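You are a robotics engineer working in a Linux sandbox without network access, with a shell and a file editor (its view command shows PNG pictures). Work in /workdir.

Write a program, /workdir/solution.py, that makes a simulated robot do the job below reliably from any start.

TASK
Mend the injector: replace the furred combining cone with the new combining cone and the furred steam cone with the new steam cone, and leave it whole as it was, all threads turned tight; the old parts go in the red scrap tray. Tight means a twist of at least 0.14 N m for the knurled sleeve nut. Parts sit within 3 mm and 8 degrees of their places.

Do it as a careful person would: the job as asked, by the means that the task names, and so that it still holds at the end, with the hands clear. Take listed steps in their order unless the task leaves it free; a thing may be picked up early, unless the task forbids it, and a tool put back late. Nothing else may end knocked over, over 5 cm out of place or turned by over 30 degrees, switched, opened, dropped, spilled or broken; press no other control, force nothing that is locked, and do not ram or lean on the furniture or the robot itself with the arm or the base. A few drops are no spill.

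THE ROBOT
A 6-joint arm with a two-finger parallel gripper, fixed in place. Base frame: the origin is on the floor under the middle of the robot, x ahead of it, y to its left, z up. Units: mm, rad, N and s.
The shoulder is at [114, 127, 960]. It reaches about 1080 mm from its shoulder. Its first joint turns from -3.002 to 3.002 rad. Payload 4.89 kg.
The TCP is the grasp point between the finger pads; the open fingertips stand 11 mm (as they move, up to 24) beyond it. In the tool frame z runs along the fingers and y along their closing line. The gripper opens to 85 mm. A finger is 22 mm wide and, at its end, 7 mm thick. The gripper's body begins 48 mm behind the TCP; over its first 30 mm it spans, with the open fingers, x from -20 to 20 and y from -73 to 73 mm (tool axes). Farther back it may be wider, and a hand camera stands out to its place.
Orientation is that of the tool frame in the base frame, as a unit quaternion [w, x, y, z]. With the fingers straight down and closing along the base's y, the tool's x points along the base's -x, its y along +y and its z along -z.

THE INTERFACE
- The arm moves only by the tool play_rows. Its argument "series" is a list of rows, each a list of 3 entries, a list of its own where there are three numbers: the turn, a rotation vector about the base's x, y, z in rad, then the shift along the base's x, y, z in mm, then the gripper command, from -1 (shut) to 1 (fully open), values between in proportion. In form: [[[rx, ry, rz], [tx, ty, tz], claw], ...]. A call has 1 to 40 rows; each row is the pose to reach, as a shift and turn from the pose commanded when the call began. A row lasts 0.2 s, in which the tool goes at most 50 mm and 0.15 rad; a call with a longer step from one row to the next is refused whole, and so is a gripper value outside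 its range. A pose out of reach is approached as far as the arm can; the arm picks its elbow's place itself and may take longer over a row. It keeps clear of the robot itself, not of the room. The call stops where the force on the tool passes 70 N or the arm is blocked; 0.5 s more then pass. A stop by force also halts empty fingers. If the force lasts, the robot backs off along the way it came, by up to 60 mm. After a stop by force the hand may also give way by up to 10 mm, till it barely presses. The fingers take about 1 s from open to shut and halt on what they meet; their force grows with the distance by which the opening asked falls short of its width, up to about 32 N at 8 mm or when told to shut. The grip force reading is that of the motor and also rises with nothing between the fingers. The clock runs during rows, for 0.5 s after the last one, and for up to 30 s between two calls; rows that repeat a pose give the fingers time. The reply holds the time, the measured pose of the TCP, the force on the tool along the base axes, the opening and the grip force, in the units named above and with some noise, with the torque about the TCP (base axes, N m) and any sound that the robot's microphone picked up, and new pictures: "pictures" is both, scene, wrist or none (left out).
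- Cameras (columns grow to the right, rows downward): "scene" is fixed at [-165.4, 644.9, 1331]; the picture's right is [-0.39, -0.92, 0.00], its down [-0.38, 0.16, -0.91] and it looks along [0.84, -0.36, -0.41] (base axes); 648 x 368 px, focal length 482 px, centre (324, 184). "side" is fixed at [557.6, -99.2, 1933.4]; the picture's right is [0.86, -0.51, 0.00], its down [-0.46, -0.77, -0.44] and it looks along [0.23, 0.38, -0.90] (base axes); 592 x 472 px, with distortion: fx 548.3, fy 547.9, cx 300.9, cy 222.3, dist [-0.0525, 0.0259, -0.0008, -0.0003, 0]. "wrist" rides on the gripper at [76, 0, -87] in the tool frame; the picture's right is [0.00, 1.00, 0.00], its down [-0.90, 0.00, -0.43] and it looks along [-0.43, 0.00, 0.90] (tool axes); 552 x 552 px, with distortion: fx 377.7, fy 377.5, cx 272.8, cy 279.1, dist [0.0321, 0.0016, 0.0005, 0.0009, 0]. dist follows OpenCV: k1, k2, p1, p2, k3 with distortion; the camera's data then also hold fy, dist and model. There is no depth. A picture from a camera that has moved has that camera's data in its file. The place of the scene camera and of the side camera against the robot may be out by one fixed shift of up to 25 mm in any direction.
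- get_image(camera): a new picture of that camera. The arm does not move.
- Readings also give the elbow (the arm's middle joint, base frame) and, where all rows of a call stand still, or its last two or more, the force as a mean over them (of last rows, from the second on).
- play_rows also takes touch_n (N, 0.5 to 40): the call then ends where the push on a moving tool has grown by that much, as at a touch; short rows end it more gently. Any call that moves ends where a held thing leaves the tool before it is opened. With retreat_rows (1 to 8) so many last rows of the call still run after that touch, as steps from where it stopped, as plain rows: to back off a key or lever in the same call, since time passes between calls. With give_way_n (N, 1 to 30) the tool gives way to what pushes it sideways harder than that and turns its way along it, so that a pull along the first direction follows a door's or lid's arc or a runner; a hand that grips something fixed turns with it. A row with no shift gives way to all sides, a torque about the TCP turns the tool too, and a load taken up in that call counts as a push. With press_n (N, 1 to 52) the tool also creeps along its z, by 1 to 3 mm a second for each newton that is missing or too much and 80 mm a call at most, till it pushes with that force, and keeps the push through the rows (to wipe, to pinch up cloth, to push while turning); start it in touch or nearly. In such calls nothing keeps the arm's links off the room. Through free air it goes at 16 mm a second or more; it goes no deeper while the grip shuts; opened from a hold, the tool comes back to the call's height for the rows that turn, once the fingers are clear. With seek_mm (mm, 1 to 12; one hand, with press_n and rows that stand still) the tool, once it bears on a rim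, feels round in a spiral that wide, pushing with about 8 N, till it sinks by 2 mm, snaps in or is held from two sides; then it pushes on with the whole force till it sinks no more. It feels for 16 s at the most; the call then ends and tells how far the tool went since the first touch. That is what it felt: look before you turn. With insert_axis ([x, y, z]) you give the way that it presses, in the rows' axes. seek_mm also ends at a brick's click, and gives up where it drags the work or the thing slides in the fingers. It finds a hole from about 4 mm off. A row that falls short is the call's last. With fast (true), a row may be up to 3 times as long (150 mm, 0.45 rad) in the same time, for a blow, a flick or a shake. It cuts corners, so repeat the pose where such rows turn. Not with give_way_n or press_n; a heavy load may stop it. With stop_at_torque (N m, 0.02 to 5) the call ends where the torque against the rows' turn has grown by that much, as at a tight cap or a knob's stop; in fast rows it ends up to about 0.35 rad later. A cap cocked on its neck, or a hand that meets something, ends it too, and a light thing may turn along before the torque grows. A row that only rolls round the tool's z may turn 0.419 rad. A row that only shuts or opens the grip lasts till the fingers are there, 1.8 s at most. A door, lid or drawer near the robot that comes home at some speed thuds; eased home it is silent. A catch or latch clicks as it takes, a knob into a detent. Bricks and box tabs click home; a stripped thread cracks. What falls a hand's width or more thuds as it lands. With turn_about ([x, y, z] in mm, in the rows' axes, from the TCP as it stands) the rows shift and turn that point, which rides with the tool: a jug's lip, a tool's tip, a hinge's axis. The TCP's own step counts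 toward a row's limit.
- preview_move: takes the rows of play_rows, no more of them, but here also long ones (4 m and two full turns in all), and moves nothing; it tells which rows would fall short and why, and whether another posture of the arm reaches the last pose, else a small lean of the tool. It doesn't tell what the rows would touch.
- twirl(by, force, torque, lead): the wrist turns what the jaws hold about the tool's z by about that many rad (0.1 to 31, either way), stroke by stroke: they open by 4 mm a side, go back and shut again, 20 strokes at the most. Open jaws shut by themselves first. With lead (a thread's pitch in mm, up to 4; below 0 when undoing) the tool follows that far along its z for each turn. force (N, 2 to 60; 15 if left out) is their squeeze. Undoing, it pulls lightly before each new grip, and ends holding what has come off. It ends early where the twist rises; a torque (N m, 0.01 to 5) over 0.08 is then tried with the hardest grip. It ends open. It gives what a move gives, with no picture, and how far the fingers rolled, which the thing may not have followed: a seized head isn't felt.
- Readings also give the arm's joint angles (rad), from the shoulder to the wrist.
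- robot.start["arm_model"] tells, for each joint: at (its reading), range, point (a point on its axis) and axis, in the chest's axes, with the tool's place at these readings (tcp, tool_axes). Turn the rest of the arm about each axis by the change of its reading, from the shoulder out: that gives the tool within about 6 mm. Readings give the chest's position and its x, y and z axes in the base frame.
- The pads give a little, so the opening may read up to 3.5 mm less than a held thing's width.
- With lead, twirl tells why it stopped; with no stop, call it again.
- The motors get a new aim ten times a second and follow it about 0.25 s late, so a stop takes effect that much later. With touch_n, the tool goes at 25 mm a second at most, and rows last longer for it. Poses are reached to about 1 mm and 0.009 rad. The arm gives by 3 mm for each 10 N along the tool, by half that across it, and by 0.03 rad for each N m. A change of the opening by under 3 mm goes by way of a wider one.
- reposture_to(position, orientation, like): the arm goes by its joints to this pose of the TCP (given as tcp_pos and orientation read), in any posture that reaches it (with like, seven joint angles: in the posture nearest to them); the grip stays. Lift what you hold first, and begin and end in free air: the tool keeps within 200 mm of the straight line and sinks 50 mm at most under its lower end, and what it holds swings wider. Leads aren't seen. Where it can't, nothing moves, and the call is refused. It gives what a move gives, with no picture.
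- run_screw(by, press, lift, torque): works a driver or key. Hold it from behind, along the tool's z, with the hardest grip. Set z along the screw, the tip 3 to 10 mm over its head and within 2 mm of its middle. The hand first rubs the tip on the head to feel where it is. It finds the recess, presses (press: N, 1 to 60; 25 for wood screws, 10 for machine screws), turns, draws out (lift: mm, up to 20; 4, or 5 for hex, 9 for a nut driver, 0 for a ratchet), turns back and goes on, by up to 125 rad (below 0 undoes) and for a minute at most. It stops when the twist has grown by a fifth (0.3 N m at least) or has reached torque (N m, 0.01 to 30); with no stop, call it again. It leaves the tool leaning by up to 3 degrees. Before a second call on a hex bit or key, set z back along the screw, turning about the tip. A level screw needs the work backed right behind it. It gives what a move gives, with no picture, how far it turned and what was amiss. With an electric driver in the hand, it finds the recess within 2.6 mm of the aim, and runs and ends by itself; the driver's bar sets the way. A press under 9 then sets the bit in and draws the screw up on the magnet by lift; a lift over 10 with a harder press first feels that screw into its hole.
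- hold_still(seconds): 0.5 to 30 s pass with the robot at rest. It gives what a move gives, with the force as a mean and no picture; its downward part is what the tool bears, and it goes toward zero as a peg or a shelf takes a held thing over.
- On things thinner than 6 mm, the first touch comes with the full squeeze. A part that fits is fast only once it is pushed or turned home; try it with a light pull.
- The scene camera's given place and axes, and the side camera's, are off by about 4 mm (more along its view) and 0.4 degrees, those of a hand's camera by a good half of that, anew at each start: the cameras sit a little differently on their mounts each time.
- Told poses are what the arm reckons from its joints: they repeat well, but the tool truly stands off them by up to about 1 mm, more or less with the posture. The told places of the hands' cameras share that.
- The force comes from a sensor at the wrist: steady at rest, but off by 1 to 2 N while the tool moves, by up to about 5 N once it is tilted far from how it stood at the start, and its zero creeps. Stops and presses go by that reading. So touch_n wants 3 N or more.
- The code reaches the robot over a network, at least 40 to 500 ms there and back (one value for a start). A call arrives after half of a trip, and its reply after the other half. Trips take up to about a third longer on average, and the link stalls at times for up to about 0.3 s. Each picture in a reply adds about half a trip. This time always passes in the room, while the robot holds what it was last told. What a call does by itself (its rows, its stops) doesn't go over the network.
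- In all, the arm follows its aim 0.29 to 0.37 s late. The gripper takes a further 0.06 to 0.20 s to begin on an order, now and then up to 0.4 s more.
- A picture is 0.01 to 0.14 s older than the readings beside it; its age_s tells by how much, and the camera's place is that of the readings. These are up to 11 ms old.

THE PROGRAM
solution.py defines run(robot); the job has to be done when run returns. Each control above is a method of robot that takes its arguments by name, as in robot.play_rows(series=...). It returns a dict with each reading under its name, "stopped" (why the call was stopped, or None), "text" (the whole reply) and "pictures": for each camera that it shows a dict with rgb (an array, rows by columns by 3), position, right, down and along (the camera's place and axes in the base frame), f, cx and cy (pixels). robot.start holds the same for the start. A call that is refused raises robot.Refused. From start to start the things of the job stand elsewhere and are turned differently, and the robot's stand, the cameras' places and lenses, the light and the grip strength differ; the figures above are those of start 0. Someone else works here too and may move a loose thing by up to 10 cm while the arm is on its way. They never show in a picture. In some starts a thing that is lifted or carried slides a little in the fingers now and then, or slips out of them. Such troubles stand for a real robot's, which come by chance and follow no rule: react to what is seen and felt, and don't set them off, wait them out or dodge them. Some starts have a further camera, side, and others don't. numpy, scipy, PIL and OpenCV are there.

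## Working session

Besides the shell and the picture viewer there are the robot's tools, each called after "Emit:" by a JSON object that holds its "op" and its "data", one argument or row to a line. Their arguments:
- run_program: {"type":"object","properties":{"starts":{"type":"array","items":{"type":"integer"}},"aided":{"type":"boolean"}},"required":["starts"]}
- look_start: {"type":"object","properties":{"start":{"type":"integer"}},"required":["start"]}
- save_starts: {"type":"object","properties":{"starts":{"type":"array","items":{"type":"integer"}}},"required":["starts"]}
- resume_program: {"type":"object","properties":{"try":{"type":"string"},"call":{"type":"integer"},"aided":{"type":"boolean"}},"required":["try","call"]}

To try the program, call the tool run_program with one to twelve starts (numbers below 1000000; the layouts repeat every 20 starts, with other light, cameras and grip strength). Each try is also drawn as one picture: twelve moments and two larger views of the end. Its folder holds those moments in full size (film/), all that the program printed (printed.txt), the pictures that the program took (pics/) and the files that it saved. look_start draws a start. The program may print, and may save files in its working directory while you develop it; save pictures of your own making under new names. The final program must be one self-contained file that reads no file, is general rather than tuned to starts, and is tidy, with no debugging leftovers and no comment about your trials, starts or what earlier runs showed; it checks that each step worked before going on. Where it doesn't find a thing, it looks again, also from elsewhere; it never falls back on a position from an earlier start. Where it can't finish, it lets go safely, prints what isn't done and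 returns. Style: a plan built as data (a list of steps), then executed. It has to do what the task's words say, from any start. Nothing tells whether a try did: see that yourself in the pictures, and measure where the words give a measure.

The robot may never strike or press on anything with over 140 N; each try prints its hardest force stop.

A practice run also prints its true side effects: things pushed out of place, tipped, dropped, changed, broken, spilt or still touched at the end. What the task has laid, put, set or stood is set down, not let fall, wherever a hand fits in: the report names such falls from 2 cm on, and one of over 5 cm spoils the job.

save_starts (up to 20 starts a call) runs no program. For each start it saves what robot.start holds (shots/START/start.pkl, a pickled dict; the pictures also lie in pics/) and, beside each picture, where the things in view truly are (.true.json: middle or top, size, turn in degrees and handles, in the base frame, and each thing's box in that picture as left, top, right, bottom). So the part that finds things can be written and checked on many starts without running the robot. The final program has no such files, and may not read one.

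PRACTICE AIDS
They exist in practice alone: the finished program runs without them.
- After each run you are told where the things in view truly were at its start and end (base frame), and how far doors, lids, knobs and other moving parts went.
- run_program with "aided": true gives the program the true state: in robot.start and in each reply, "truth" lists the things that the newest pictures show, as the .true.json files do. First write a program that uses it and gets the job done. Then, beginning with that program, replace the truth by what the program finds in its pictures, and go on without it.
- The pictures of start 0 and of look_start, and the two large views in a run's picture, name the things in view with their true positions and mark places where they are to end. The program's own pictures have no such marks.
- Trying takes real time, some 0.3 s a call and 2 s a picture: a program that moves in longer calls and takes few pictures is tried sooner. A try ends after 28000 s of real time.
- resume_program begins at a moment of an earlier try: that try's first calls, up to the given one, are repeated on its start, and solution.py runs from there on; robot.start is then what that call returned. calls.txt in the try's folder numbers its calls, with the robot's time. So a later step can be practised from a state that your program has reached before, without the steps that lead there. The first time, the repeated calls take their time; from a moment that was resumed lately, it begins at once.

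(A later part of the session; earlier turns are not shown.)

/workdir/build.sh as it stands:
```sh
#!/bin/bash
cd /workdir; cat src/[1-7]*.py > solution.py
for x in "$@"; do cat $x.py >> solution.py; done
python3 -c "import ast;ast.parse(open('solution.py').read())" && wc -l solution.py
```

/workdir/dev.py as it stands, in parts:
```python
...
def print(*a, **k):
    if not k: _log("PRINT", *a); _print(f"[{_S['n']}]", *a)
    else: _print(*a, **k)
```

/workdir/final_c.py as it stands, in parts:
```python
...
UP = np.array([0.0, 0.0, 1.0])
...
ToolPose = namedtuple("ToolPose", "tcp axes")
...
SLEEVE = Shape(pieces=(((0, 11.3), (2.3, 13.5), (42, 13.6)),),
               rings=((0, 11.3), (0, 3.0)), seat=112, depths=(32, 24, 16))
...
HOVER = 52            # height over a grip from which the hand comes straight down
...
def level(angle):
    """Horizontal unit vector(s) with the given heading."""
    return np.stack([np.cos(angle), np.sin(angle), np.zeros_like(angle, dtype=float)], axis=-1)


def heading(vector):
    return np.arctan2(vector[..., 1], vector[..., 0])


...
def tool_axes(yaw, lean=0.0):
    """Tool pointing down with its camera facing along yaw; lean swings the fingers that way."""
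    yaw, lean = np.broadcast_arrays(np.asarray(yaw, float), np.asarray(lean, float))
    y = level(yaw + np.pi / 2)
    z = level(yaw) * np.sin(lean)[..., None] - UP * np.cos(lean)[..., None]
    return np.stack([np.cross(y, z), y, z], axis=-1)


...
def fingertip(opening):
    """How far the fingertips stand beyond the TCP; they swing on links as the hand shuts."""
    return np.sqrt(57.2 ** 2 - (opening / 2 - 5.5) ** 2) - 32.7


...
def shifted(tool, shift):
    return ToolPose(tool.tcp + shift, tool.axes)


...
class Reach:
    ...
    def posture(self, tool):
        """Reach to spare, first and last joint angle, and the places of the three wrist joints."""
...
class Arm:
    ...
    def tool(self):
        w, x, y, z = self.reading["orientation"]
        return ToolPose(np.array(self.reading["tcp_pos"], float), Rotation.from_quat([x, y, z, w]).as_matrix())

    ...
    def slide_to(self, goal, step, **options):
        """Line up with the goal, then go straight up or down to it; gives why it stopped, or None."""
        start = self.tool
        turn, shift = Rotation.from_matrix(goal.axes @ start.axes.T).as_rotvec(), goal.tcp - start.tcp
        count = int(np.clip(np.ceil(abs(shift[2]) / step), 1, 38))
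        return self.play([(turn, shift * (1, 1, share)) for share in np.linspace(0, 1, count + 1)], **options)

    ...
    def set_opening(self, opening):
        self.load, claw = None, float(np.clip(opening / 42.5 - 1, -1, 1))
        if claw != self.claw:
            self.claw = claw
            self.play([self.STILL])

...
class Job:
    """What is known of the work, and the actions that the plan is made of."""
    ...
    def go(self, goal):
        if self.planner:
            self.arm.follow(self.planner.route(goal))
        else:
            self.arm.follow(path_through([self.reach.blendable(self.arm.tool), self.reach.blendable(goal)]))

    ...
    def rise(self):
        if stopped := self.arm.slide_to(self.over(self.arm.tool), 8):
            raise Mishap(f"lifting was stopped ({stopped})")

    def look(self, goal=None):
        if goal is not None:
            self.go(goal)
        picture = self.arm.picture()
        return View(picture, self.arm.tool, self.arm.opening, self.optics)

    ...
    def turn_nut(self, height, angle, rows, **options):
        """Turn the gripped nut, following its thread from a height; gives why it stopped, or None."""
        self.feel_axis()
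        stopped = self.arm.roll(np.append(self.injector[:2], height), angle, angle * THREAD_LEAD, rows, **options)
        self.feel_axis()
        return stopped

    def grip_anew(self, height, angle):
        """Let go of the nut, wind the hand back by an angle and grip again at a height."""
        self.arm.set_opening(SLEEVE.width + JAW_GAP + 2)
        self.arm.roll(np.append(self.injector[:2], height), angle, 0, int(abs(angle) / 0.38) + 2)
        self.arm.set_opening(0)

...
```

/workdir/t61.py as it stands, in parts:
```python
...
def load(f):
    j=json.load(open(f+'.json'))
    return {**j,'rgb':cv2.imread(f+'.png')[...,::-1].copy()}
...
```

Emit:
{"op": "run_program", "data": {
  "starts": [78,79,80,81,82,83,84,85,86,87,88,89]
}}

```text
start 78: the program ran to its end; ended at 612 s after 245 calls; force stops 0; side effects: none; picture: runs/032_start78/film.png
truly, at the start (base frame, mm): injector body middle [564.0, 669.0, 899.0], turned -83.0 degrees; new combining cone middle [678.0, 426.0, 884.0], turned 135.0 degrees; new steam cone middle [693.0, 524.0, 871.0], turned 68.0 degrees; knurled sleeve nut middle [564.0, 669.0, 951.0], turned -83.0 degrees; red scrap tray top [373.0, 781.0, 864.0], turned 101.0 degrees; cone board middle [634.0, 474.0, 873.0], turned -50.0 degrees; red scrap tray middle [373.0, 781.0, 874.0], turned -79.0 degrees
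truly, at the end (base frame, mm): injector body middle [564.0, 668.0, 899.0], turned -83.0 degrees; new combining cone middle [564.0, 668.0, 938.0], turned 151.0 degrees; new steam cone middle [564.0, 668.0, 956.0], turned 81.0 degrees; knurled sleeve nut middle [564.0, 668.0, 951.0], turned 110.0 degrees; furred combining cone middle [368.0, 809.0, 878.0], turned -53.0 degrees; furred steam cone middle [378.0, 754.0, 875.0], turned -53.0 degrees; red scrap tray top [373.0, 781.0, 864.0], turned 101.0 degrees; cone board middle [634.0, 474.0, 873.0], turned -50.0 degrees; red scrap tray middle [373.0, 781.0, 874.0], turned -79.0 degrees
truly, parts that move: whistle valve lever turns from 0 (shut) to 12 (open) degrees: -0 at the start, -0 to -0 on the way, -0 at the end; cross slide handwheel turns from 0 (shut) to 360 (open) degrees: 0 at the start, 0 to 0 on the way, 0 at the end; tool post lever turns from 0 (shut) to 90 (open) degrees: 0 at the start, 0 to 0 on the way, 0 at the end; large carriage handwheel turns from 0 (shut) to 360 (open) degrees: -0 at the start, -0 to -0 on the way, -0 at the end; feed lever turns from 0 (shut) to 50 (open) degrees: 0 at the start, 0 to 0 on the way, 0 at the end; top slide slides from -8 (shut) to 30 (open) mm: -0 at the start, -0 to -0 on the way, -0 at the end; small top slide handwheel turns from 0 (shut) to 360 (open) degrees: -0 at the start, -0 to -0 on the way, -0 at the end; cross slide slides from -20 (shut) to 12 (open) mm: 0 at the start, 0 to 0 on the way, 0 at the end
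The injector is mended.

start 79: the program ran to its end; ended at 709 s after 275 calls; force stops 0; side effects: none; picture: runs/032_start79/film.png
truly, at the start (base frame, mm): injector body middle [595.0, 599.0, 899.0], turned -34.0 degrees; new combining cone middle [586.0, 432.0, 874.0], turned -162.0 degrees; new steam cone middle [654.0, 437.0, 881.0], turned 131.0 degrees; knurled sleeve nut middle [595.0, 599.0, 951.0], turned -34.0 degrees; red scrap tray top [433.0, 713.0, 864.0], turned 117.0 degrees
truly, at the end (base frame, mm): injector body middle [595.0, 599.0, 899.0], turned -34.0 degrees; new combining cone middle [595.0, 600.0, 938.0], turned -147.0 degrees; knurled sleeve nut middle [595.0, 599.0, 951.0], turned 101.0 degrees; furred combining cone middle [421.0, 739.0, 878.0], turned 11.0 degrees; furred steam cone middle [447.0, 689.0, 875.0], turned 26.0 degrees; red scrap tray top [433.0, 713.0, 864.0], turned 117.0 degrees; cone board middle [688.0, 435.0, 873.0], turned -48.0 degrees; red scrap tray middle [433.0, 713.0, 874.0], turned -63.0 degrees
truly, parts that move: whistle valve lever turns from 0 (shut) to 12 (open) degrees: -0 at the start, -0 to -0 on the way, -0 at the end; cross slide handwheel turns from 0 (shut) to 360 (open) degrees: 0 at the start, 0 to 0 on the way, 0 at the end; tool post lever turns from 0 (shut) to 90 (open) degrees: 0 at the start, 0 to 0 on the way, 0 at the end; large carriage handwheel turns from 0 (shut) to 360 (open) degrees: -0 at the start, -0 to -0 on the way, -0 at the end; feed lever turns from 0 (shut) to 50 (open) degrees: 0 at the start, 0 to 0 on the way, 0 at the end; top slide slides from -8 (shut) to 30 (open) mm: -0 at the start, -0 to -0 on the way, -0 at the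 end; cross slide slides from -20 (shut) to 12 (open) mm: 0 at the start, 0 to 0 on the way, 0 at the end; lathe carriage slides from -24 (shut) to 130 (open) mm: -0 at the start, -0 to -0 on the way, -0 at the end
screw the sleeve nut on tight: the sleeve nut slipped out of the fingers
The injector is mended.

start 80: the program ran to its end; ended at 566 s after 243 calls; force stops 0; side effects: none; picture: runs/032_start80/film.png
truly, at the start (base frame, mm): injector body middle [649.0, 509.0, 899.0], turned -5.0 degrees; new combining cone middle [688.0, 314.0, 874.0], turned 82.0 degrees; new steam cone middle [748.0, 408.0, 881.0], turned -176.0 degrees; knurled sleeve nut middle [649.0, 509.0, 951.0], turned -5.0 degrees; red scrap tray top [528.0, 674.0, 864.0], turned 166.0 degrees
truly, at the end (base frame, mm): injector body middle [649.0, 509.0, 899.0], turned -5.0 degrees; new combining cone middle [648.0, 509.0, 938.0], turned 97.0 degrees; new steam cone middle [648.0, 508.0, 956.0], turned 156.0 degrees; knurled sleeve nut middle [649.0, 509.0, 951.0], turned 95.0 degrees; furred combining cone middle [503.0, 677.0, 878.0], turned 9.0 degrees; furred steam cone middle [556.0, 668.0, 875.0], turned -34.0 degrees; red scrap tray top [528.0, 674.0, 864.0], turned 166.0 degrees; cone board middle [778.0, 350.0, 873.0], turned -50.0 degrees; red scrap tray middle [528.0, 674.0, 874.0], turned -14.0 degrees
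truly, parts that move: whistle valve lever turns from 0 (shut) to 12 (open) degrees: -0 at the start, -0 to -0 on the way, -0 at the end; cross slide handwheel turns from 0 (shut) to 360 (open) degrees: 0 at the start, 0 to 0 on the way, 0 at the end; large carriage handwheel turns from 0 (shut) to 360 (open) degrees: -0 at the start, -0 to -0 on the way, -0 at the end; feed lever turns from 0 (shut) to 50 (open) degrees: 0 at the start, 0 to 0 on the way, 0 at the end; tool post lever turns from 0 (shut) to 90 (open) degrees: 0 at the start, 0 to 0 on the way, 0 at the end; top slide slides from -8 (shut) to 30 (open) mm: -0 at the start, -0 to -0 on the way, -0 at the end; small top slide handwheel turns from 0 (shut) to 360 (open) degrees: -0 at the start, -0 to -0 on the way, -0 at the end; tailstock clamp lever turns from 0 (shut) to 60 (open) degrees: 0 at the start, 0 to 0 on the way, 0 at the end
The injector is mended.

start 81: the program ran to its end; ended at 751 s after 326 calls; force stops 0; side effects: none; picture: runs/032_start81/film.png
truly, at the start (base frame, mm): injector body middle [675.0, 556.0, 899.0], turned -41.0 degrees; new combining cone middle [581.0, 506.0, 874.0], turned -52.0 degrees; new steam cone middle [712.0, 614.0, 871.0], turned 24.0 degrees; knurled sleeve nut middle [675.0, 556.0, 951.0], turned -41.0 degrees; red scrap tray top [558.0, 716.0, 864.0], turned 126.0 degrees
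truly, at the end (base frame, mm): injector body middle [675.0, 556.0, 899.0], turned -41.0 degrees; new combining cone middle [674.0, 556.0, 938.0], turned -53.0 degrees; new steam cone middle [674.0, 556.0, 956.0], turned -24.0 degrees; knurled sleeve nut middle [675.0, 556.0, 951.0], turned 107.0 degrees; furred combining cone middle [531.0, 731.0, 878.0], turned -26.0 degrees; furred steam cone middle [576.0, 694.0, 875.0], turned 4.0 degrees; red scrap tray top [558.0, 716.0, 864.0], turned 126.0 degrees; red scrap tray middle [558.0, 716.0, 874.0], turned -54.0 degrees; cone board middle [825.0, 438.0, 873.0], turned -74.0 degrees
truly, parts that move: whistle valve lever turns from 0 (shut) to 12 (open) degrees: -0 at the start, -0 to -0 on the way, -0 at the end; cross slide handwheel turns from 0 (shut) to 360 (open) degrees: 0 at the start, 0 to 0 on the way, 0 at the end; large carriage handwheel turns from 0 (shut) to 360 (open) degrees: -0 at the start, -0 to -0 on the way, -0 at the end; feed lever turns from 0 (shut) to 50 (open) degrees: 0 at the start, 0 to 0 on the way, 0 at the end; tool post lever turns from 0 (shut) to 90 (open) degrees: 0 at the start, 0 to 0 on the way, 0 at the end; top slide slides from -8 (shut) to 30 (open) mm: -0 at the start, -0 to -0 on the way, -0 at the end; direction switch turns from -45 (shut) to 45 (open) degrees: 45 at the start, 45 to 45 on the way, 45 at the end; small top slide handwheel turns from 0 (shut) to 360 (open) degrees: -0 at the start, -0 to -0 on the way, -0 at the end
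fit the new steam cone: the new steam cone slipped out of the fingers
fit the new steam cone: the new steam cone slipped out of the fingers
The injector is mended.

start 82: the program ran to its end; ended at 781 s after 320 calls; force stops 0; side effects: none; picture: runs/032_start82/film.png
truly, at the start (base frame, mm): injector body middle [658.0, 585.0, 899.0], turned -82.0 degrees; new combining cone middle [747.0, 308.0, 874.0], turned -2.0 degrees; new steam cone middle [774.0, 389.0, 871.0], turned 95.0 degrees; knurled sleeve nut middle [658.0, 585.0, 951.0], turned -82.0 degrees; red scrap tray top [489.0, 690.0, 864.0], turned 130.0 degrees
truly, at the end (base frame, mm): injector body middle [658.0, 585.0, 899.0], turned -82.0 degrees; new combining cone middle [658.0, 585.0, 938.0], turned 14.0 degrees; new steam cone middle [658.0, 585.0, 956.0], turned 111.0 degrees; knurled sleeve nut middle [658.0, 585.0, 951.0], turned -68.0 degrees; furred combining cone middle [472.0, 714.0, 878.0], turned -7.0 degrees; furred steam cone middle [508.0, 670.0, 875.0], turned -36.0 degrees; red scrap tray top [489.0, 690.0, 864.0], turned 130.0 degrees; cone board middle [697.0, 389.0, 873.0], turned -43.0 degrees; red scrap tray middle [489.0, 690.0, 874.0], turned -50.0 degrees
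truly, parts that move: whistle valve lever turns from 0 (shut) to 12 (open) degrees: -0 at the start, -0 to -0 on the way, -0 at the end; cross slide handwheel turns from 0 (shut) to 360 (open) degrees: 0 at the start, 0 to 0 on the way, 0 at the end; tool post lever turns from 0 (shut) to 90 (open) degrees: 0 at the start, 0 to 0 on the way, 0 at the end; large carriage handwheel turns from 0 (shut) to 360 (open) degrees: -0 at the start, -0 to -0 on the way, -0 at the end; feed lever turns from 0 (shut) to 50 (open) degrees: 0 at the start, 0 to 0 on the way, 0 at the end; top slide slides from -8 (shut) to 30 (open) mm: -0 at the start, -0 to -0 on the way, -0 at the end; small top slide handwheel turns from 0 (shut) to 360 (open) degrees: -0 at the start, -0 to -0 on the way, -0 at the end; cross slide slides from -20 (shut) to 12 (open) mm: 0 at the start, 0 to 0 on the way, 0 at the end
unscrew the sleeve nut and stand it aside: the sleeve nut slipped out of the fingers
unscrew the sleeve nut and stand it aside: the sleeve nut slipped out of the fingers
The injector is mended.

start 83: the program ran to its end; ended at 554 s after 242 calls; force stops 0; side effects: none; picture: runs/032_start83/film.png
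truly, at the start (base frame, mm): injector body middle [600.0, 666.0, 899.0], turned -36.0 degrees; new combining cone middle [613.0, 417.0, 884.0], turned -161.0 degrees; new steam cone middle [477.0, 455.0, 871.0], turned -18.0 degrees; knurled sleeve nut middle [600.0, 666.0, 951.0], turned -36.0 degrees; red scrap tray top [479.0, 599.0, 864.0], turned 142.0 degrees; cone board middle [691.0, 399.0, 873.0], turned -40.0 degrees; red scrap tray middle [479.0, 599.0, 874.0], turned -38.0 degrees
truly, at the end (base frame, mm): injector body middle [600.0, 666.0, 899.0], turned -36.0 degrees; new combining cone middle [599.0, 666.0, 938.0], turned -146.0 degrees; new steam cone middle [600.0, 666.0, 956.0], turned -23.0 degrees; knurled sleeve nut middle [600.0, 666.0, 951.0], turned 141.0 degrees; furred combining cone middle [458.0, 616.0, 878.0], turned -51.0 degrees; furred steam cone middle [502.0, 583.0, 875.0], turned -81.0 degrees; red scrap tray top [479.0, 599.0, 864.0], turned 142.0 degrees; red scrap tray middle [479.0, 599.0, 874.0], turned -38.0 degrees; cone board middle [691.0, 399.0, 873.0], turned -40.0 degrees; cross slide handwheel middle [764.0, 695.0, 998.0], turned to 0.0 degrees (shut 0.0, open 360.0); union nut middle [431.0, 827.0, 888.0], turned -33.0 degrees; whistle valve lever middle [418.0, 836.0, 893.0], turned to -0.0 degrees (shut 0.0, open 12.0); whistle valve middle [432.0, 827.0, 875.0], turned -33.0 degrees
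truly, parts that move: whistle valve lever turns from 0 (shut) to 12 (open) degrees: -0 at the start, -0 to -0 on the way, -0 at the end; speed dial turns from -120 (shut) to 120 (open) degrees: 40 at the start, 40 to 40 on the way, 40 at the end; direction switch turns from -45 (shut) to 45 (open) degrees: 45 at the start, 45 to 45 on the way, 45 at the end; cross slide handwheel turns from 0 (shut) to 360 (open) degrees: 0 at the start, 0 to 0 on the way, 0 at the end; tool post lever turns from 0 (shut) to 90 (open) degrees: 0 at the start, 0 to 0 on the way, 0 at the end; red stop button slides from 0 (shut) to 5 (open) mm: -0 at the start, -0 to -0 on the way, -0 at the end; large carriage handwheel turns from 0 (shut) to 360 (open) degrees: -0 at the start, -0 to -0 on the way, -0 at the end; top slide slides from -8 (shut) to 30 (open) mm: -0 at the start, -0 to -0 on the way, -0 at the end
The injector is mended.

start 84: the program ran to its end; ended at 814 s after 340 calls; force stops 0; side effects: none; picture: runs/032_start84/film.png
truly, at the start (base frame, mm): injector body middle [652.0, 513.0, 899.0], turned -36.0 degrees; new combining cone middle [773.0, 369.0, 884.0], turned 12.0 degrees; new steam cone middle [841.0, 329.0, 866.0], turned -145.0 degrees; knurled sleeve nut middle [652.0, 513.0, 951.0], turned -36.0 degrees; red scrap tray top [537.0, 644.0, 864.0], turned 126.0 degrees
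truly, at the end (base frame, mm): injector body middle [652.0, 513.0, 899.0], turned -36.0 degrees; new combining cone middle [652.0, 513.0, 938.0], turned -93.0 degrees; new steam cone middle [652.0, 513.0, 956.0], turned -138.0 degrees; knurled sleeve nut middle [652.0, 513.0, 951.0], turned 133.0 degrees; furred combining cone middle [517.0, 667.0, 878.0], turned 24.0 degrees; furred steam cone middle [554.0, 622.0, 875.0], turned 41.0 degrees; red scrap tray top [537.0, 644.0, 864.0], turned 126.0 degrees; cone board middle [737.0, 367.0, 873.0], turned -42.0 degrees; red scrap tray middle [537.0, 644.0, 874.0], turned -54.0 degrees
truly, parts that move: whistle valve lever turns from 0 (shut) to 12 (open) degrees: -0 at the start, -0 to -0 on the way, -0 at the end; cross slide handwheel turns from 0 (shut) to 360 (open) degrees: 0 at the start, 0 to 0 on the way, 0 at the end; large carriage handwheel turns from 0 (shut) to 360 (open) degrees: -0 at the start, -0 to -0 on the way, -0 at the end; feed lever turns from 0 (shut) to 50 (open) degrees: 0 at the start, 0 to 0 on the way, 0 at the end; tool post lever turns from 0 (shut) to 90 (open) degrees: 0 at the start, 0 to 0 on the way, 0 at the end; top slide slides from -8 (shut) to 30 (open) mm: -0 at the start, -0 to -0 on the way, -0 at the end; small top slide handwheel turns from 0 (shut) to 360 (open) degrees: -0 at the start, -0 to -0 on the way, -0 at the end; cross slide slides from -20 (shut) to 12 (open) mm: 0 at the start, 0 to 0 on the way, 0 at the end
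fit the new combining cone: the fingers did not close on the new combining cone
fit the new combining cone: the new combining cone slipped out of the fingers
The injector is mended.

start 85: the program ran to its end; ended at 597 s after 245 calls; force stops 0; side effects: none; picture: runs/032_start85/film.png
truly, at the start (base frame, mm): injector body middle [588.0, 581.0, 899.0], turned -4.0 degrees; new combining cone middle [480.0, 558.0, 874.0], turned 43.0 degrees; new steam cone middle [711.0, 371.0, 881.0], turned -129.0 degrees; knurled sleeve nut middle [588.0, 581.0, 951.0], turned -4.0 degrees; red scrap tray top [437.0, 738.0, 864.0], turned 116.0 degrees
truly, at the end (base frame, mm): injector body middle [588.0, 582.0, 899.0], turned -3.0 degrees; new combining cone middle [587.0, 582.0, 938.0], turned -78.0 degrees; new steam cone middle [587.0, 582.0, 956.0], turned -99.0 degrees; knurled sleeve nut middle [588.0, 582.0, 951.0], turned 123.0 degrees; furred combining cone middle [425.0, 764.0, 878.0], turned 41.0 degrees; furred steam cone middle [451.0, 714.0, 875.0], turned 57.0 degrees; red scrap tray top [437.0, 738.0, 864.0], turned 116.0 degrees; cone board middle [664.0, 424.0, 873.0], turned -46.0 degrees; red scrap tray middle [437.0, 738.0, 874.0], turned -64.0 degrees
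truly, parts that move: cross slide handwheel turns from 0 (shut) to 360 (open) degrees: 0 at the start, 0 to 0 on the way, 0 at the end; large carriage handwheel turns from 0 (shut) to 360 (open) degrees: -0 at the start, -0 to -0 on the way, -0 at the end; feed lever turns from 0 (shut) to 50 (open) degrees: 0 at the start, 0 to 0 on the way, 0 at the end; tool post lever turns from 0 (shut) to 90 (open) degrees: 0 at the start, 0 to 0 on the way, 0 at the end; top slide slides from -8 (shut) to 30 (open) mm: -0 at the start, -0 to -0 on the way, -0 at the end; small top slide handwheel turns from 0 (shut) to 360 (open) degrees: -0 at the start, -0 to -0 on the way, -0 at the end; cross slide slides from -20 (shut) to 12 (open) mm: 0 at the start, 0 to 0 on the way, 0 at the end; direction switch turns from -45 (shut) to 45 (open) degrees: 45 at the start, 45 to 45 on the way, 45 at the end
The injector is mended.

start 86: the program ran to its end; ended at 727 s after 285 calls; force stops 0; side effects: none; picture: runs/032_start86/film.png
truly, at the start (base frame, mm): injector body middle [610.0, 541.0, 899.0], turned -77.0 degrees; new combining cone middle [580.0, 436.0, 874.0], turned 12.0 degrees; new steam cone middle [764.0, 459.0, 871.0], turned -34.0 degrees; knurled sleeve nut middle [610.0, 541.0, 951.0], turned -77.0 degrees; red scrap tray top [500.0, 704.0, 864.0], turned 154.0 degrees
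truly, at the end (base frame, mm): injector body middle [610.0, 541.0, 899.0], turned -77.0 degrees; new combining cone middle [610.0, 541.0, 938.0], turned 29.0 degrees; new steam cone middle [610.0, 540.0, 956.0], turned -8.0 degrees; knurled sleeve nut middle [610.0, 541.0, 951.0], turned 31.0 degrees; furred combining cone middle [476.0, 712.0, 878.0], turned -77.0 degrees; furred steam cone middle [526.0, 692.0, 875.0], turned -121.0 degrees; red scrap tray top [500.0, 704.0, 864.0], turned 154.0 degrees; cone board middle [732.0, 383.0, 873.0], turned -49.0 degrees; red scrap tray middle [500.0, 704.0, 874.0], turned -26.0 degrees
truly, parts that move: whistle valve lever turns from 0 (shut) to 12 (open) degrees: -0 at the start, -0 to -0 on the way, -0 at the end; cross slide handwheel turns from 0 (shut) to 360 (open) degrees: 0 at the start, 0 to 0 on the way, 0 at the end; large carriage handwheel turns from 0 (shut) to 360 (open) degrees: -0 at the start, -0 to -0 on the way, -0 at the end; feed lever turns from 0 (shut) to 50 (open) degrees: 0 at the start, 0 to 0 on the way, 0 at the end; tool post lever turns from 0 (shut) to 90 (open) degrees: 0 at the start, 0 to 0 on the way, 0 at the end; top slide slides from -8 (shut) to 30 (open) mm: -0 at the start, -0 to -0 on the way, -0 at the end; small top slide handwheel turns from 0 (shut) to 360 (open) degrees: -0 at the start, -0 to -0 on the way, -0 at the end; cross slide slides from -20 (shut) to 12 (open) mm: 0 at the start, 0 to 0 on the way, 0 at the end
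screw the sleeve nut on tight: the sleeve nut does not go on
The injector is mended.

start 87: the program ran to its end; ended at 634 s after 246 calls; force stops 0; side effects: none; picture: runs/032_start87/film.png
truly, at the start (base frame, mm): injector body middle [634.0, 563.0, 899.0], turned -37.0 degrees; new combining cone middle [841.0, 420.0, 874.0], turned 57.0 degrees; new steam cone middle [680.0, 646.0, 871.0], turned 176.0 degrees; knurled sleeve nut middle [634.0, 563.0, 951.0], turned -37.0 degrees; red scrap tray top [499.0, 736.0, 864.0], turned 147.0 degrees
truly, at the end (base frame, mm): injector body middle [634.0, 563.0, 899.0], turned -37.0 degrees; new combining cone middle [635.0, 564.0, 938.0], turned 88.0 degrees; new steam cone middle [635.0, 564.0, 956.0], turned 178.0 degrees; knurled sleeve nut middle [634.0, 563.0, 951.0], turned -162.0 degrees; furred combining cone middle [477.0, 753.0, 878.0], turned -97.0 degrees; furred steam cone middle [524.0, 722.0, 875.0], turned -21.0 degrees; red scrap tray top [499.0, 736.0, 864.0], turned 147.0 degrees; cone board middle [751.0, 432.0, 873.0], turned -29.0 degrees; red scrap tray middle [499.0, 736.0, 874.0], turned -33.0 degrees
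truly, parts that move: whistle valve lever turns from 0 (shut) to 12 (open) degrees: -0 at the start, -0 to -0 on the way, -0 at the end; cross slide handwheel turns from 0 (shut) to 360 (open) degrees: 0 at the start, 0 to 0 on the way, 0 at the end; large carriage handwheel turns from 0 (shut) to 360 (open) degrees: -0 at the start, -0 to -0 on the way, -0 at the end; feed lever turns from 0 (shut) to 50 (open) degrees: 0 at the start, 0 to 0 on the way, 0 at the end; tool post lever turns from 0 (shut) to 90 (open) degrees: 0 at the start, 0 to 0 on the way, 0 at the end; top slide slides from -8 (shut) to 30 (open) mm: -0 at the start, -0 to -0 on the way, -0 at the end; small top slide handwheel turns from 0 (shut) to 360 (open) degrees: -0 at the start, -0 to -0 on the way, -0 at the end; cross slide slides from -20 (shut) to 12 (open) mm: 0 at the start, 0 to 0 on the way, 0 at the end
The injector is mended.

start 88: the program ran to its end; ended at 575 s after 248 calls; force stops 0; side effects: none; picture: runs/032_start88/film.png
truly, at the start (base frame, mm): injector body middle [527.0, 626.0, 899.0], turned -44.0 degrees; new combining cone middle [679.0, 426.0, 884.0], turned 3.0 degrees; new steam cone middle [453.0, 563.0, 871.0], turned 79.0 degrees; knurled sleeve nut middle [527.0, 626.0, 951.0], turned -44.0 degrees; red scrap tray top [400.0, 754.0, 864.0], turned 148.0 degrees; cone board middle [649.0, 454.0, 873.0], turned -38.0 degrees
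truly, at the end (base frame, mm): injector body middle [527.0, 626.0, 899.0], turned -44.0 degrees; new combining cone middle [527.0, 626.0, 938.0], turned 33.0 degrees; new steam cone middle [528.0, 626.0, 956.0], turned 49.0 degrees; knurled sleeve nut middle [527.0, 626.0, 951.0], turned 126.0 degrees; furred combining cone middle [378.0, 769.0, 878.0], turned -59.0 degrees; furred steam cone middle [424.0, 739.0, 875.0], turned -104.0 degrees; red scrap tray top [400.0, 754.0, 864.0], turned 148.0 degrees; cone board middle [649.0, 454.0, 873.0], turned -38.0 degrees; red scrap tray middle [400.0, 754.0, 874.0], turned -32.0 degrees
truly, parts that move: whistle valve lever turns from 0 (shut) to 12 (open) degrees: -0 at the start, -0 to -0 on the way, -0 at the end; cross slide handwheel turns from 0 (shut) to 360 (open) degrees: 0 at the start, 0 to 0 on the way, 0 at the end; large carriage handwheel turns from 0 (shut) to 360 (open) degrees: -0 at the start, -0 to -0 on the way, -0 at the end; feed lever turns from 0 (shut) to 50 (open) degrees: 0 at the start, 0 to 0 on the way, 0 at the end; tool post lever turns from 0 (shut) to 90 (open) degrees: 0 at the start, 0 to 0 on the way, 0 at the end; top slide slides from -8 (shut) to 30 (open) mm: -0 at the start, -0 to -0 on the way, -0 at the end; direction switch turns from -45 (shut) to 45 (open) degrees: 45 at the start, 45 to 45 on the way, 45 at the end; small top slide handwheel turns from 0 (shut) to 360 (open) degrees: -0 at the start, -0 to -0 on the way, -0 at the end
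The injector is mended.

start 89: the program ran to its end; ended at 610 s after 242 calls; force stops 0; side effects: none; picture: runs/032_start89/film.png
truly, at the start (base frame, mm): injector body middle [664.0, 612.0, 899.0], turned -82.0 degrees; new combining cone middle [763.0, 333.0, 884.0], turned 110.0 degrees; new steam cone middle [729.0, 381.0, 881.0], turned -46.0 degrees; knurled sleeve nut middle [664.0, 612.0, 951.0], turned -82.0 degrees; red scrap tray top [490.0, 530.0, 864.0], turned 135.0 degrees; red scrap tray middle [490.0, 530.0, 874.0], turned -45.0 degrees
truly, at the end (base frame, mm): injector body middle [664.0, 612.0, 899.0], turned -82.0 degrees; new combining cone middle [664.0, 612.0, 938.0], turned 34.0 degrees; new steam cone middle [664.0, 612.0, 956.0], turned 29.0 degrees; knurled sleeve nut middle [664.0, 612.0, 951.0], turned 14.0 degrees; furred combining cone middle [471.0, 552.0, 878.0], turned -142.0 degrees; furred steam cone middle [510.0, 512.0, 875.0], turned -68.0 degrees; red scrap tray top [490.0, 530.0, 864.0], turned 135.0 degrees; red scrap tray middle [490.0, 530.0, 874.0], turned -45.0 degrees; cross slide handwheel middle [835.0, 625.0, 998.0], turned to 0.0 degrees (shut 0.0, open 360.0); union nut middle [502.0, 757.0, 888.0], turned -33.0 degrees; whistle valve lever middle [488.0, 765.0, 893.0], turned to -0.0 degrees (shut 0.0, open 12.0); whistle valve middle [502.0, 756.0, 875.0], turned -33.0 degrees; cone board middle [760.0, 315.0, 873.0], turned -63.0 degrees
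truly, parts that move: whistle valve lever turns from 0 (shut) to 12 (open) degrees: -0 at the start, -0 to -0 on the way, -0 at the end; direction switch turns from -45 (shut) to 45 (open) degrees: 45 at the start, 45 to 45 on the way, 45 at the end; red isolator switch turns from 0 (shut) to 90 (open) degrees: 90 at the start, 90 to 90 on the way, 90 at the end; red stop button slides from 0 (shut) to 5 (open) mm: -0 at the start, -0 to -0 on the way, -0 at the end; cross slide handwheel turns from 0 (shut) to 360 (open) degrees: 0 at the start, 0 to 0 on the way, 0 at the end; tool post lever turns from 0 (shut) to 90 (open) degrees: 0 at the start, 0 to 0 on the way, 0 at the end; speed dial turns from -120 (shut) to 120 (open) degrees: 40 at the start, 40 to 40 on the way, 40 at the end; green start button slides from 0 (shut) to 5 (open) mm: -0 at the start, -0 to -0 on the way, -0 at the end
The injector is mended.
```

```bash
cd /workdir && cat probe.py && for s in 79 82 86; do tail -1 runs/032_start$s/calls.txt; done
```

```text
def _probe(self):
    face = self.injector + UP * SLEEVE.seat
    hold = straight_hold(27.2, 30)
    grasp = self.planner.upright(hold, face, 1.0)
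    self.arm.set_opening(hold.jaws); self.go(self.reach.above(grasp, HOVER)); self.arm.slide_to(grasp, 4); self.arm.set_opening(0)
    h = self.arm.tool.tcp[2]; held = 0; r0 = self.reach.posture(self.arm.tool).roll
    for tq in (0.12, 0.145, 0.17, 0.195, 0.22):
        if not self.turn_nut(h - 3, 0.45, 40, stop_at_torque=tq): break
        held = tq
        self.grip_anew(h, self.reach.posture(self.arm.tool).roll - r0)
    print("PROBE held", held)
    self.arm.set_opening(hold.jaws); self.rise()
PLAN.insert(-1, Step("probe", _probe, ()))
275 708.9 s play_rows
320 780.8 s play_rows
285 726.9 s play_rows
```

```bash
cd /workdir && python3 - <<'EOF'
import pickle,glob
st=pickle.load(open(sorted(glob.glob('shots/*/start.pkl'))[0],'rb'))
src=open('final_c.py').read()+'''

MODEL=%r
def run(robot):
    S=[0,0,0]
    r=robot.play_rows(series=[[S,S,-1]],pictures="wrist")
    class P:
        start={**r,"arm_model":MODEL}
        Refused=robot.Refused; play_rows=staticmethod(robot.play_rows); hold_still=staticmethod(robot.hold_still)
    job=Job(P); job.arm.claw=-1.0
    tcp=job.arm.tool.tcp; guess=tcp+220*level(heading(tcp))
    nuts=np.array([[595,599,972.],[658,585,972.],[610,541,972.]])
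    face=nuts[np.linalg.norm((nuts-guess)[:,:2],axis=1).argmin()]
    job.injector=face-UP*SLEEVE.seat; yaw=heading(face)
    job.arm.set_opening(36)
    job.look(ToolPose(face+UP*90+76*level(yaw),tool_axes(yaw)))
    print([(x["name"],x.get("centre"),x.get("tilt")) for x in job.arm.reading["truth"] if "new" in x["name"] or "sleeve" in x["name"]])
    grasp=ToolPose(face+UP*(fingertip(27.2)-30),tool_axes(yaw))
    job.go(shifted(grasp,UP*HOVER)); job.arm.slide_to(grasp,4); job.arm.set_opening(0)
    h=job.arm.tool.tcp[2]; held=0; r0=job.reach.posture(job.arm.tool).roll
    for tq in (0.12,0.145,0.17,0.195,0.22):
        if not job.turn_nut(h-3,0.45,40,stop_at_torque=tq): break
        held=tq
        job.grip_anew(h,job.reach.posture(job.arm.tool).roll-r0)
    print("PROBE held",held)
    job.arm.set_opening(36); job.rise()
''' % (st['arm_model'],)
open('solution.py','w').write(src)
EOF
python3 -c "import ast;ast.parse(open('/workdir/solution.py').read())"
```

```text
(no output)
```

Emit:
{"op": "resume_program", "data": {
  "try": "032_start79",
  "call": 275,
  "aided": true
}}

```text
start 79: the program crashed; ended at 715 s after 3 calls; force stops 0; side effects: none; picture: runs/033_start79/film.png
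truly, at the start (base frame, mm): injector body middle [595.0, 599.0, 899.0], turned -34.0 degrees; new combining cone middle [586.0, 432.0, 874.0], turned -162.0 degrees; new steam cone middle [654.0, 437.0, 881.0], turned 131.0 degrees; knurled sleeve nut middle [595.0, 599.0, 951.0], turned -34.0 degrees; red scrap tray top [433.0, 713.0, 864.0], turned 117.0 degrees
truly, at the end (base frame, mm): injector body middle [595.0, 599.0, 899.0], turned -34.0 degrees; new combining cone middle [595.0, 600.0, 938.0], turned -147.0 degrees; new steam cone middle [596.0, 600.0, 956.0], turned 85.0 degrees; knurled sleeve nut middle [595.0, 599.0, 951.0], turned 101.0 degrees; furred combining cone middle [421.0, 739.0, 878.0], turned 11.0 degrees; furred steam cone middle [447.0, 689.0, 875.0], turned 26.0 degrees; red scrap tray top [433.0, 713.0, 864.0], turned 117.0 degrees; cross slide handwheel middle [764.0, 766.0, 998.0], turned to 0.0 degrees (shut 0.0, open 360.0); large carriage handwheel middle [777.0, 802.0, 918.0], turned to -0.0 degrees (shut 0.0, open 360.0); feed lever middle [842.0, 741.0, 930.0], turned to 0.0 degrees (shut 0.0, open 50.0); tool post lever middle [811.0, 847.0, 1101.0], turned to 0.0 degrees (shut 0.0, open 90.0); cone board middle [688.0, 435.0, 873.0], turned -48.0 degrees; red scrap tray middle [433.0, 713.0, 874.0], turned -63.0 degrees; top slide middle [841.0, 851.0, 1038.0], slid to -0.0 (shut -8.0, open 30.0); swarf-covered tool holder middle [808.0, 905.0, 1072.0], turned -45.0 degrees; cross slide middle [856.0, 855.0, 1004.0], slid to 0.0 (shut -20.0, open 12.0)
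truly, parts that move: cross slide handwheel turns from 0 (shut) to 360 (open) degrees: 0 at the start, 0 to 0 on the way, 0 at the end; tool post lever turns from 0 (shut) to 90 (open) degrees: 0 at the start, 0 to 0 on the way, 0 at the end; large carriage handwheel turns from 0 (shut) to 360 (open) degrees: -0 at the start, -0 to -0 on the way, -0 at the end; feed lever turns from 0 (shut) to 50 (open) degrees: 0 at the start, 0 to 0 on the way, 0 at the end; top slide slides from -8 (shut) to 30 (open) mm: -0 at the start, -0 to -0 on the way, -0 at the end; cross slide slides from -20 (shut) to 12 (open) mm: 0 at the start, 0 to 0 on the way, 0 at the end; lathe carriage slides from -24 (shut) to 130 (open) mm: -0 at the start, -0 to -0 on the way, -0 at the end; direction switch turns from -45 (shut) to 45 (open) degrees: 45 at the start, 45 to 45 on the way, 45 at the end
Traceback (most recent call last):
  File "solution.py", line 1623, in run
    job.look(ToolPose(face+UP*90+76*level(yaw),tool_axes(yaw)))
    ~~~~~~~~^^^^^^^^^^^^^^^^^^^^^^^^^^^^^^^^^^^^^^^^^^^^^^^^^^^
  File "solution.py", line 1177, in look
    self.go(goal)
    ~~~~~~~^^^^^^
  File "solution.py", line 1165, in go
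    self.arm.follow(path_through([self.reach.blendable(self.arm.tool), self.reach.blendable(goal)]))
    ~~~~~~~~~~~~~~~^^^^^^^^^^^^^^^^^^^^^^^^^^^^^^^^^^^^^^^^^^^^^^^^^^^^^^^^^^^^^^^^^^^^^^^^^^^^^^^^^
  File "solution.py", line 909, in follow
    raise Mishap("the arm fell short of its goal")
<run_path>.Mishap: the arm fell short of its goal
```

```bash
cd /workdir && sed -i '/job.look(ToolPose(face+UP\*90/d; /for x in job.arm.reading\["truth"\]/d' solution.py && tail -16 solution.py
```

```text
        Refused=robot.Refused; play_rows=staticmethod(robot.play_rows); hold_still=staticmethod(robot.hold_still)
    job=Job(P); job.arm.claw=-1.0
    tcp=job.arm.tool.tcp; guess=tcp+220*level(heading(tcp))
    nuts=np.array([[595,599,972.],[658,585,972.],[610,541,972.]])
    face=nuts[np.linalg.norm((nuts-guess)[:,:2],axis=1).argmin()]
    job.injector=face-UP*SLEEVE.seat; yaw=heading(face)
    job.arm.set_opening(36)
    grasp=ToolPose(face+UP*(fingertip(27.2)-30),tool_axes(yaw))
    job.go(shifted(grasp,UP*HOVER)); job.arm.slide_to(grasp,4); job.arm.set_opening(0)
    h=job.arm.tool.tcp[2]; held=0; r0=job.reach.posture(job.arm.tool).roll
    for tq in (0.12,0.145,0.17,0.195,0.22):
        if not job.turn_nut(h-3,0.45,40,stop_at_torque=tq): break
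        held=tq
        job.grip_anew(h,job.reach.posture(job.arm.tool).roll-r0)
    print("PROBE held",held)
    job.arm.set_opening(36); job.rise()
```

Emit:
{"op": "resume_program", "data": {
  "try": "032_start79",
  "call": 275,
  "aided": true
}}

```text
start 79: the program ran to its end; ended at 760 s after 27 calls; force stops 0; side effects: none; picture: runs/034_start79/film.png
truly, at the start (base frame, mm): injector body middle [595.0, 599.0, 899.0], turned -34.0 degrees; new combining cone middle [586.0, 432.0, 874.0], turned -162.0 degrees; new steam cone middle [654.0, 437.0, 881.0], turned 131.0 degrees; knurled sleeve nut middle [595.0, 599.0, 951.0], turned -34.0 degrees; red scrap tray top [433.0, 713.0, 864.0], turned 117.0 degrees
truly, at the end (base frame, mm): injector body middle [595.0, 599.0, 899.0], turned -34.0 degrees; new steam cone middle [596.0, 600.0, 956.0], turned 85.0 degrees; knurled sleeve nut middle [595.0, 599.0, 951.0], turned 101.0 degrees; furred combining cone middle [421.0, 739.0, 878.0], turned 11.0 degrees; furred steam cone middle [447.0, 689.0, 875.0], turned 26.0 degrees; cross slide handwheel middle [764.0, 766.0, 998.0], turned to 0.0 degrees (shut 0.0, open 360.0); cone board middle [688.0, 435.0, 873.0], turned -48.0 degrees; red scrap tray middle [433.0, 713.0, 874.0], turned -63.0 degrees; large carriage handwheel middle [777.0, 802.0, 918.0], turned to -0.0 degrees (shut 0.0, open 360.0); feed lever middle [842.0, 741.0, 930.0], turned to 0.0 degrees (shut 0.0, open 50.0); tool post lever middle [811.0, 847.0, 1101.0], turned to 0.0 degrees (shut 0.0, open 90.0); top slide middle [841.0, 851.0, 1038.0], slid to -0.0 (shut -8.0, open 30.0); union nut middle [431.0, 898.0, 888.0], turned -33.0 degrees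; cross slide middle [856.0, 855.0, 1004.0], slid to 0.0 (shut -20.0, open 12.0); swarf-covered tool holder middle [808.0, 905.0, 1072.0], turned -45.0 degrees; whistle valve middle [432.0, 898.0, 875.0], turned -33.0 degrees
truly, parts that move: cross slide handwheel turns from 0 (shut) to 360 (open) degrees: 0 at the start, 0 to 0 on the way, 0 at the end; large carriage handwheel turns from 0 (shut) to 360 (open) degrees: -0 at the start, -0 to -0 on the way, -0 at the end; feed lever turns from 0 (shut) to 50 (open) degrees: 0 at the start, 0 to 0 on the way, 0 at the end; tool post lever turns from 0 (shut) to 90 (open) degrees: 0 at the start, 0 to 0 on the way, 0 at the end; top slide slides from -8 (shut) to 30 (open) mm: -0 at the start, -0 to -0 on the way, -0 at the end; cross slide slides from -20 (shut) to 12 (open) mm: 0 at the start, 0 to 0 on the way, 0 at the end; whistle valve lever turns from 0 (shut) to 12 (open) degrees: -0 at the start, -0 to -0 on the way, -0 at the end
PROBE held 0.22
```

Emit:
{"op": "resume_program", "data": {
  "try": "032_start86",
  "call": 285,
  "aided": true
}}

```text
start 86: the program ran to its end; ended at 777 s after 27 calls; force stops 0; side effects: none; picture: runs/035_start86/film.png
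truly, at the start (base frame, mm): injector body middle [610.0, 541.0, 899.0], turned -77.0 degrees; new combining cone middle [580.0, 436.0, 874.0], turned 12.0 degrees; new steam cone middle [764.0, 459.0, 871.0], turned -34.0 degrees; knurled sleeve nut middle [610.0, 541.0, 951.0], turned -77.0 degrees; red scrap tray top [500.0, 704.0, 864.0], turned 154.0 degrees
truly, at the end (base frame, mm): injector body middle [610.0, 541.0, 899.0], turned -77.0 degrees; new combining cone middle [610.0, 541.0, 938.0], turned 29.0 degrees; new steam cone middle [610.0, 540.0, 956.0], turned -8.0 degrees; knurled sleeve nut middle [610.0, 541.0, 951.0], turned 31.0 degrees; furred combining cone middle [476.0, 712.0, 878.0], turned -77.0 degrees; furred steam cone middle [526.0, 692.0, 875.0], turned -121.0 degrees; red scrap tray top [500.0, 704.0, 864.0], turned 154.0 degrees; red scrap tray middle [500.0, 704.0, 874.0], turned -26.0 degrees; cone board middle [732.0, 383.0, 873.0], turned -49.0 degrees; cross slide handwheel middle [799.0, 731.0, 998.0], turned to 0.0 degrees (shut 0.0, open 360.0); large carriage handwheel middle [812.0, 766.0, 918.0], turned to -0.0 degrees (shut 0.0, open 360.0); feed lever middle [877.0, 706.0, 930.0], turned to 0.0 degrees (shut 0.0, open 50.0); tool post lever middle [847.0, 812.0, 1101.0], turned to 0.0 degrees (shut 0.0, open 90.0); union nut middle [467.0, 863.0, 888.0], turned -33.0 degrees; whistle valve middle [467.0, 862.0, 875.0], turned -33.0 degrees; top slide middle [877.0, 816.0, 1038.0], slid to -0.0 (shut -8.0, open 30.0)
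truly, parts that move: whistle valve lever turns from 0 (shut) to 12 (open) degrees: -0 at the start, -0 to -0 on the way, -0 at the end; cross slide handwheel turns from 0 (shut) to 360 (open) degrees: 0 at the start, 0 to 0 on the way, 0 at the end; large carriage handwheel turns from 0 (shut) to 360 (open) degrees: -0 at the start, -0 to -0 on the way, -0 at the end; feed lever turns from 0 (shut) to 50 (open) degrees: 0 at the start, 0 to 0 on the way, 0 at the end; tool post lever turns from 0 (shut) to 90 (open) degrees: 0 at the start, 0 to 0 on the way, 0 at the end; top slide slides from -8 (shut) to 30 (open) mm: -0 at the start, -0 to -0 on the way, -0 at the end; small top slide handwheel turns from 0 (shut) to 360 (open) degrees: -0 at the start, -0 to -0 on the way, -0 at the end; cross slide slides from -20 (shut) to 12 (open) mm: 0 at the start, 0 to 0 on the way, 0 at the end
PROBE held 0.22
```

```bash
cd /workdir && ./build.sh && md5sum solution.py final_c.py
```

```text
1607 solution.py
ad8deeae3599c7d60f6acb54f00a6b8e  solution.py
ad8deeae3599c7d60f6acb54f00a6b8e  final_c.py
```

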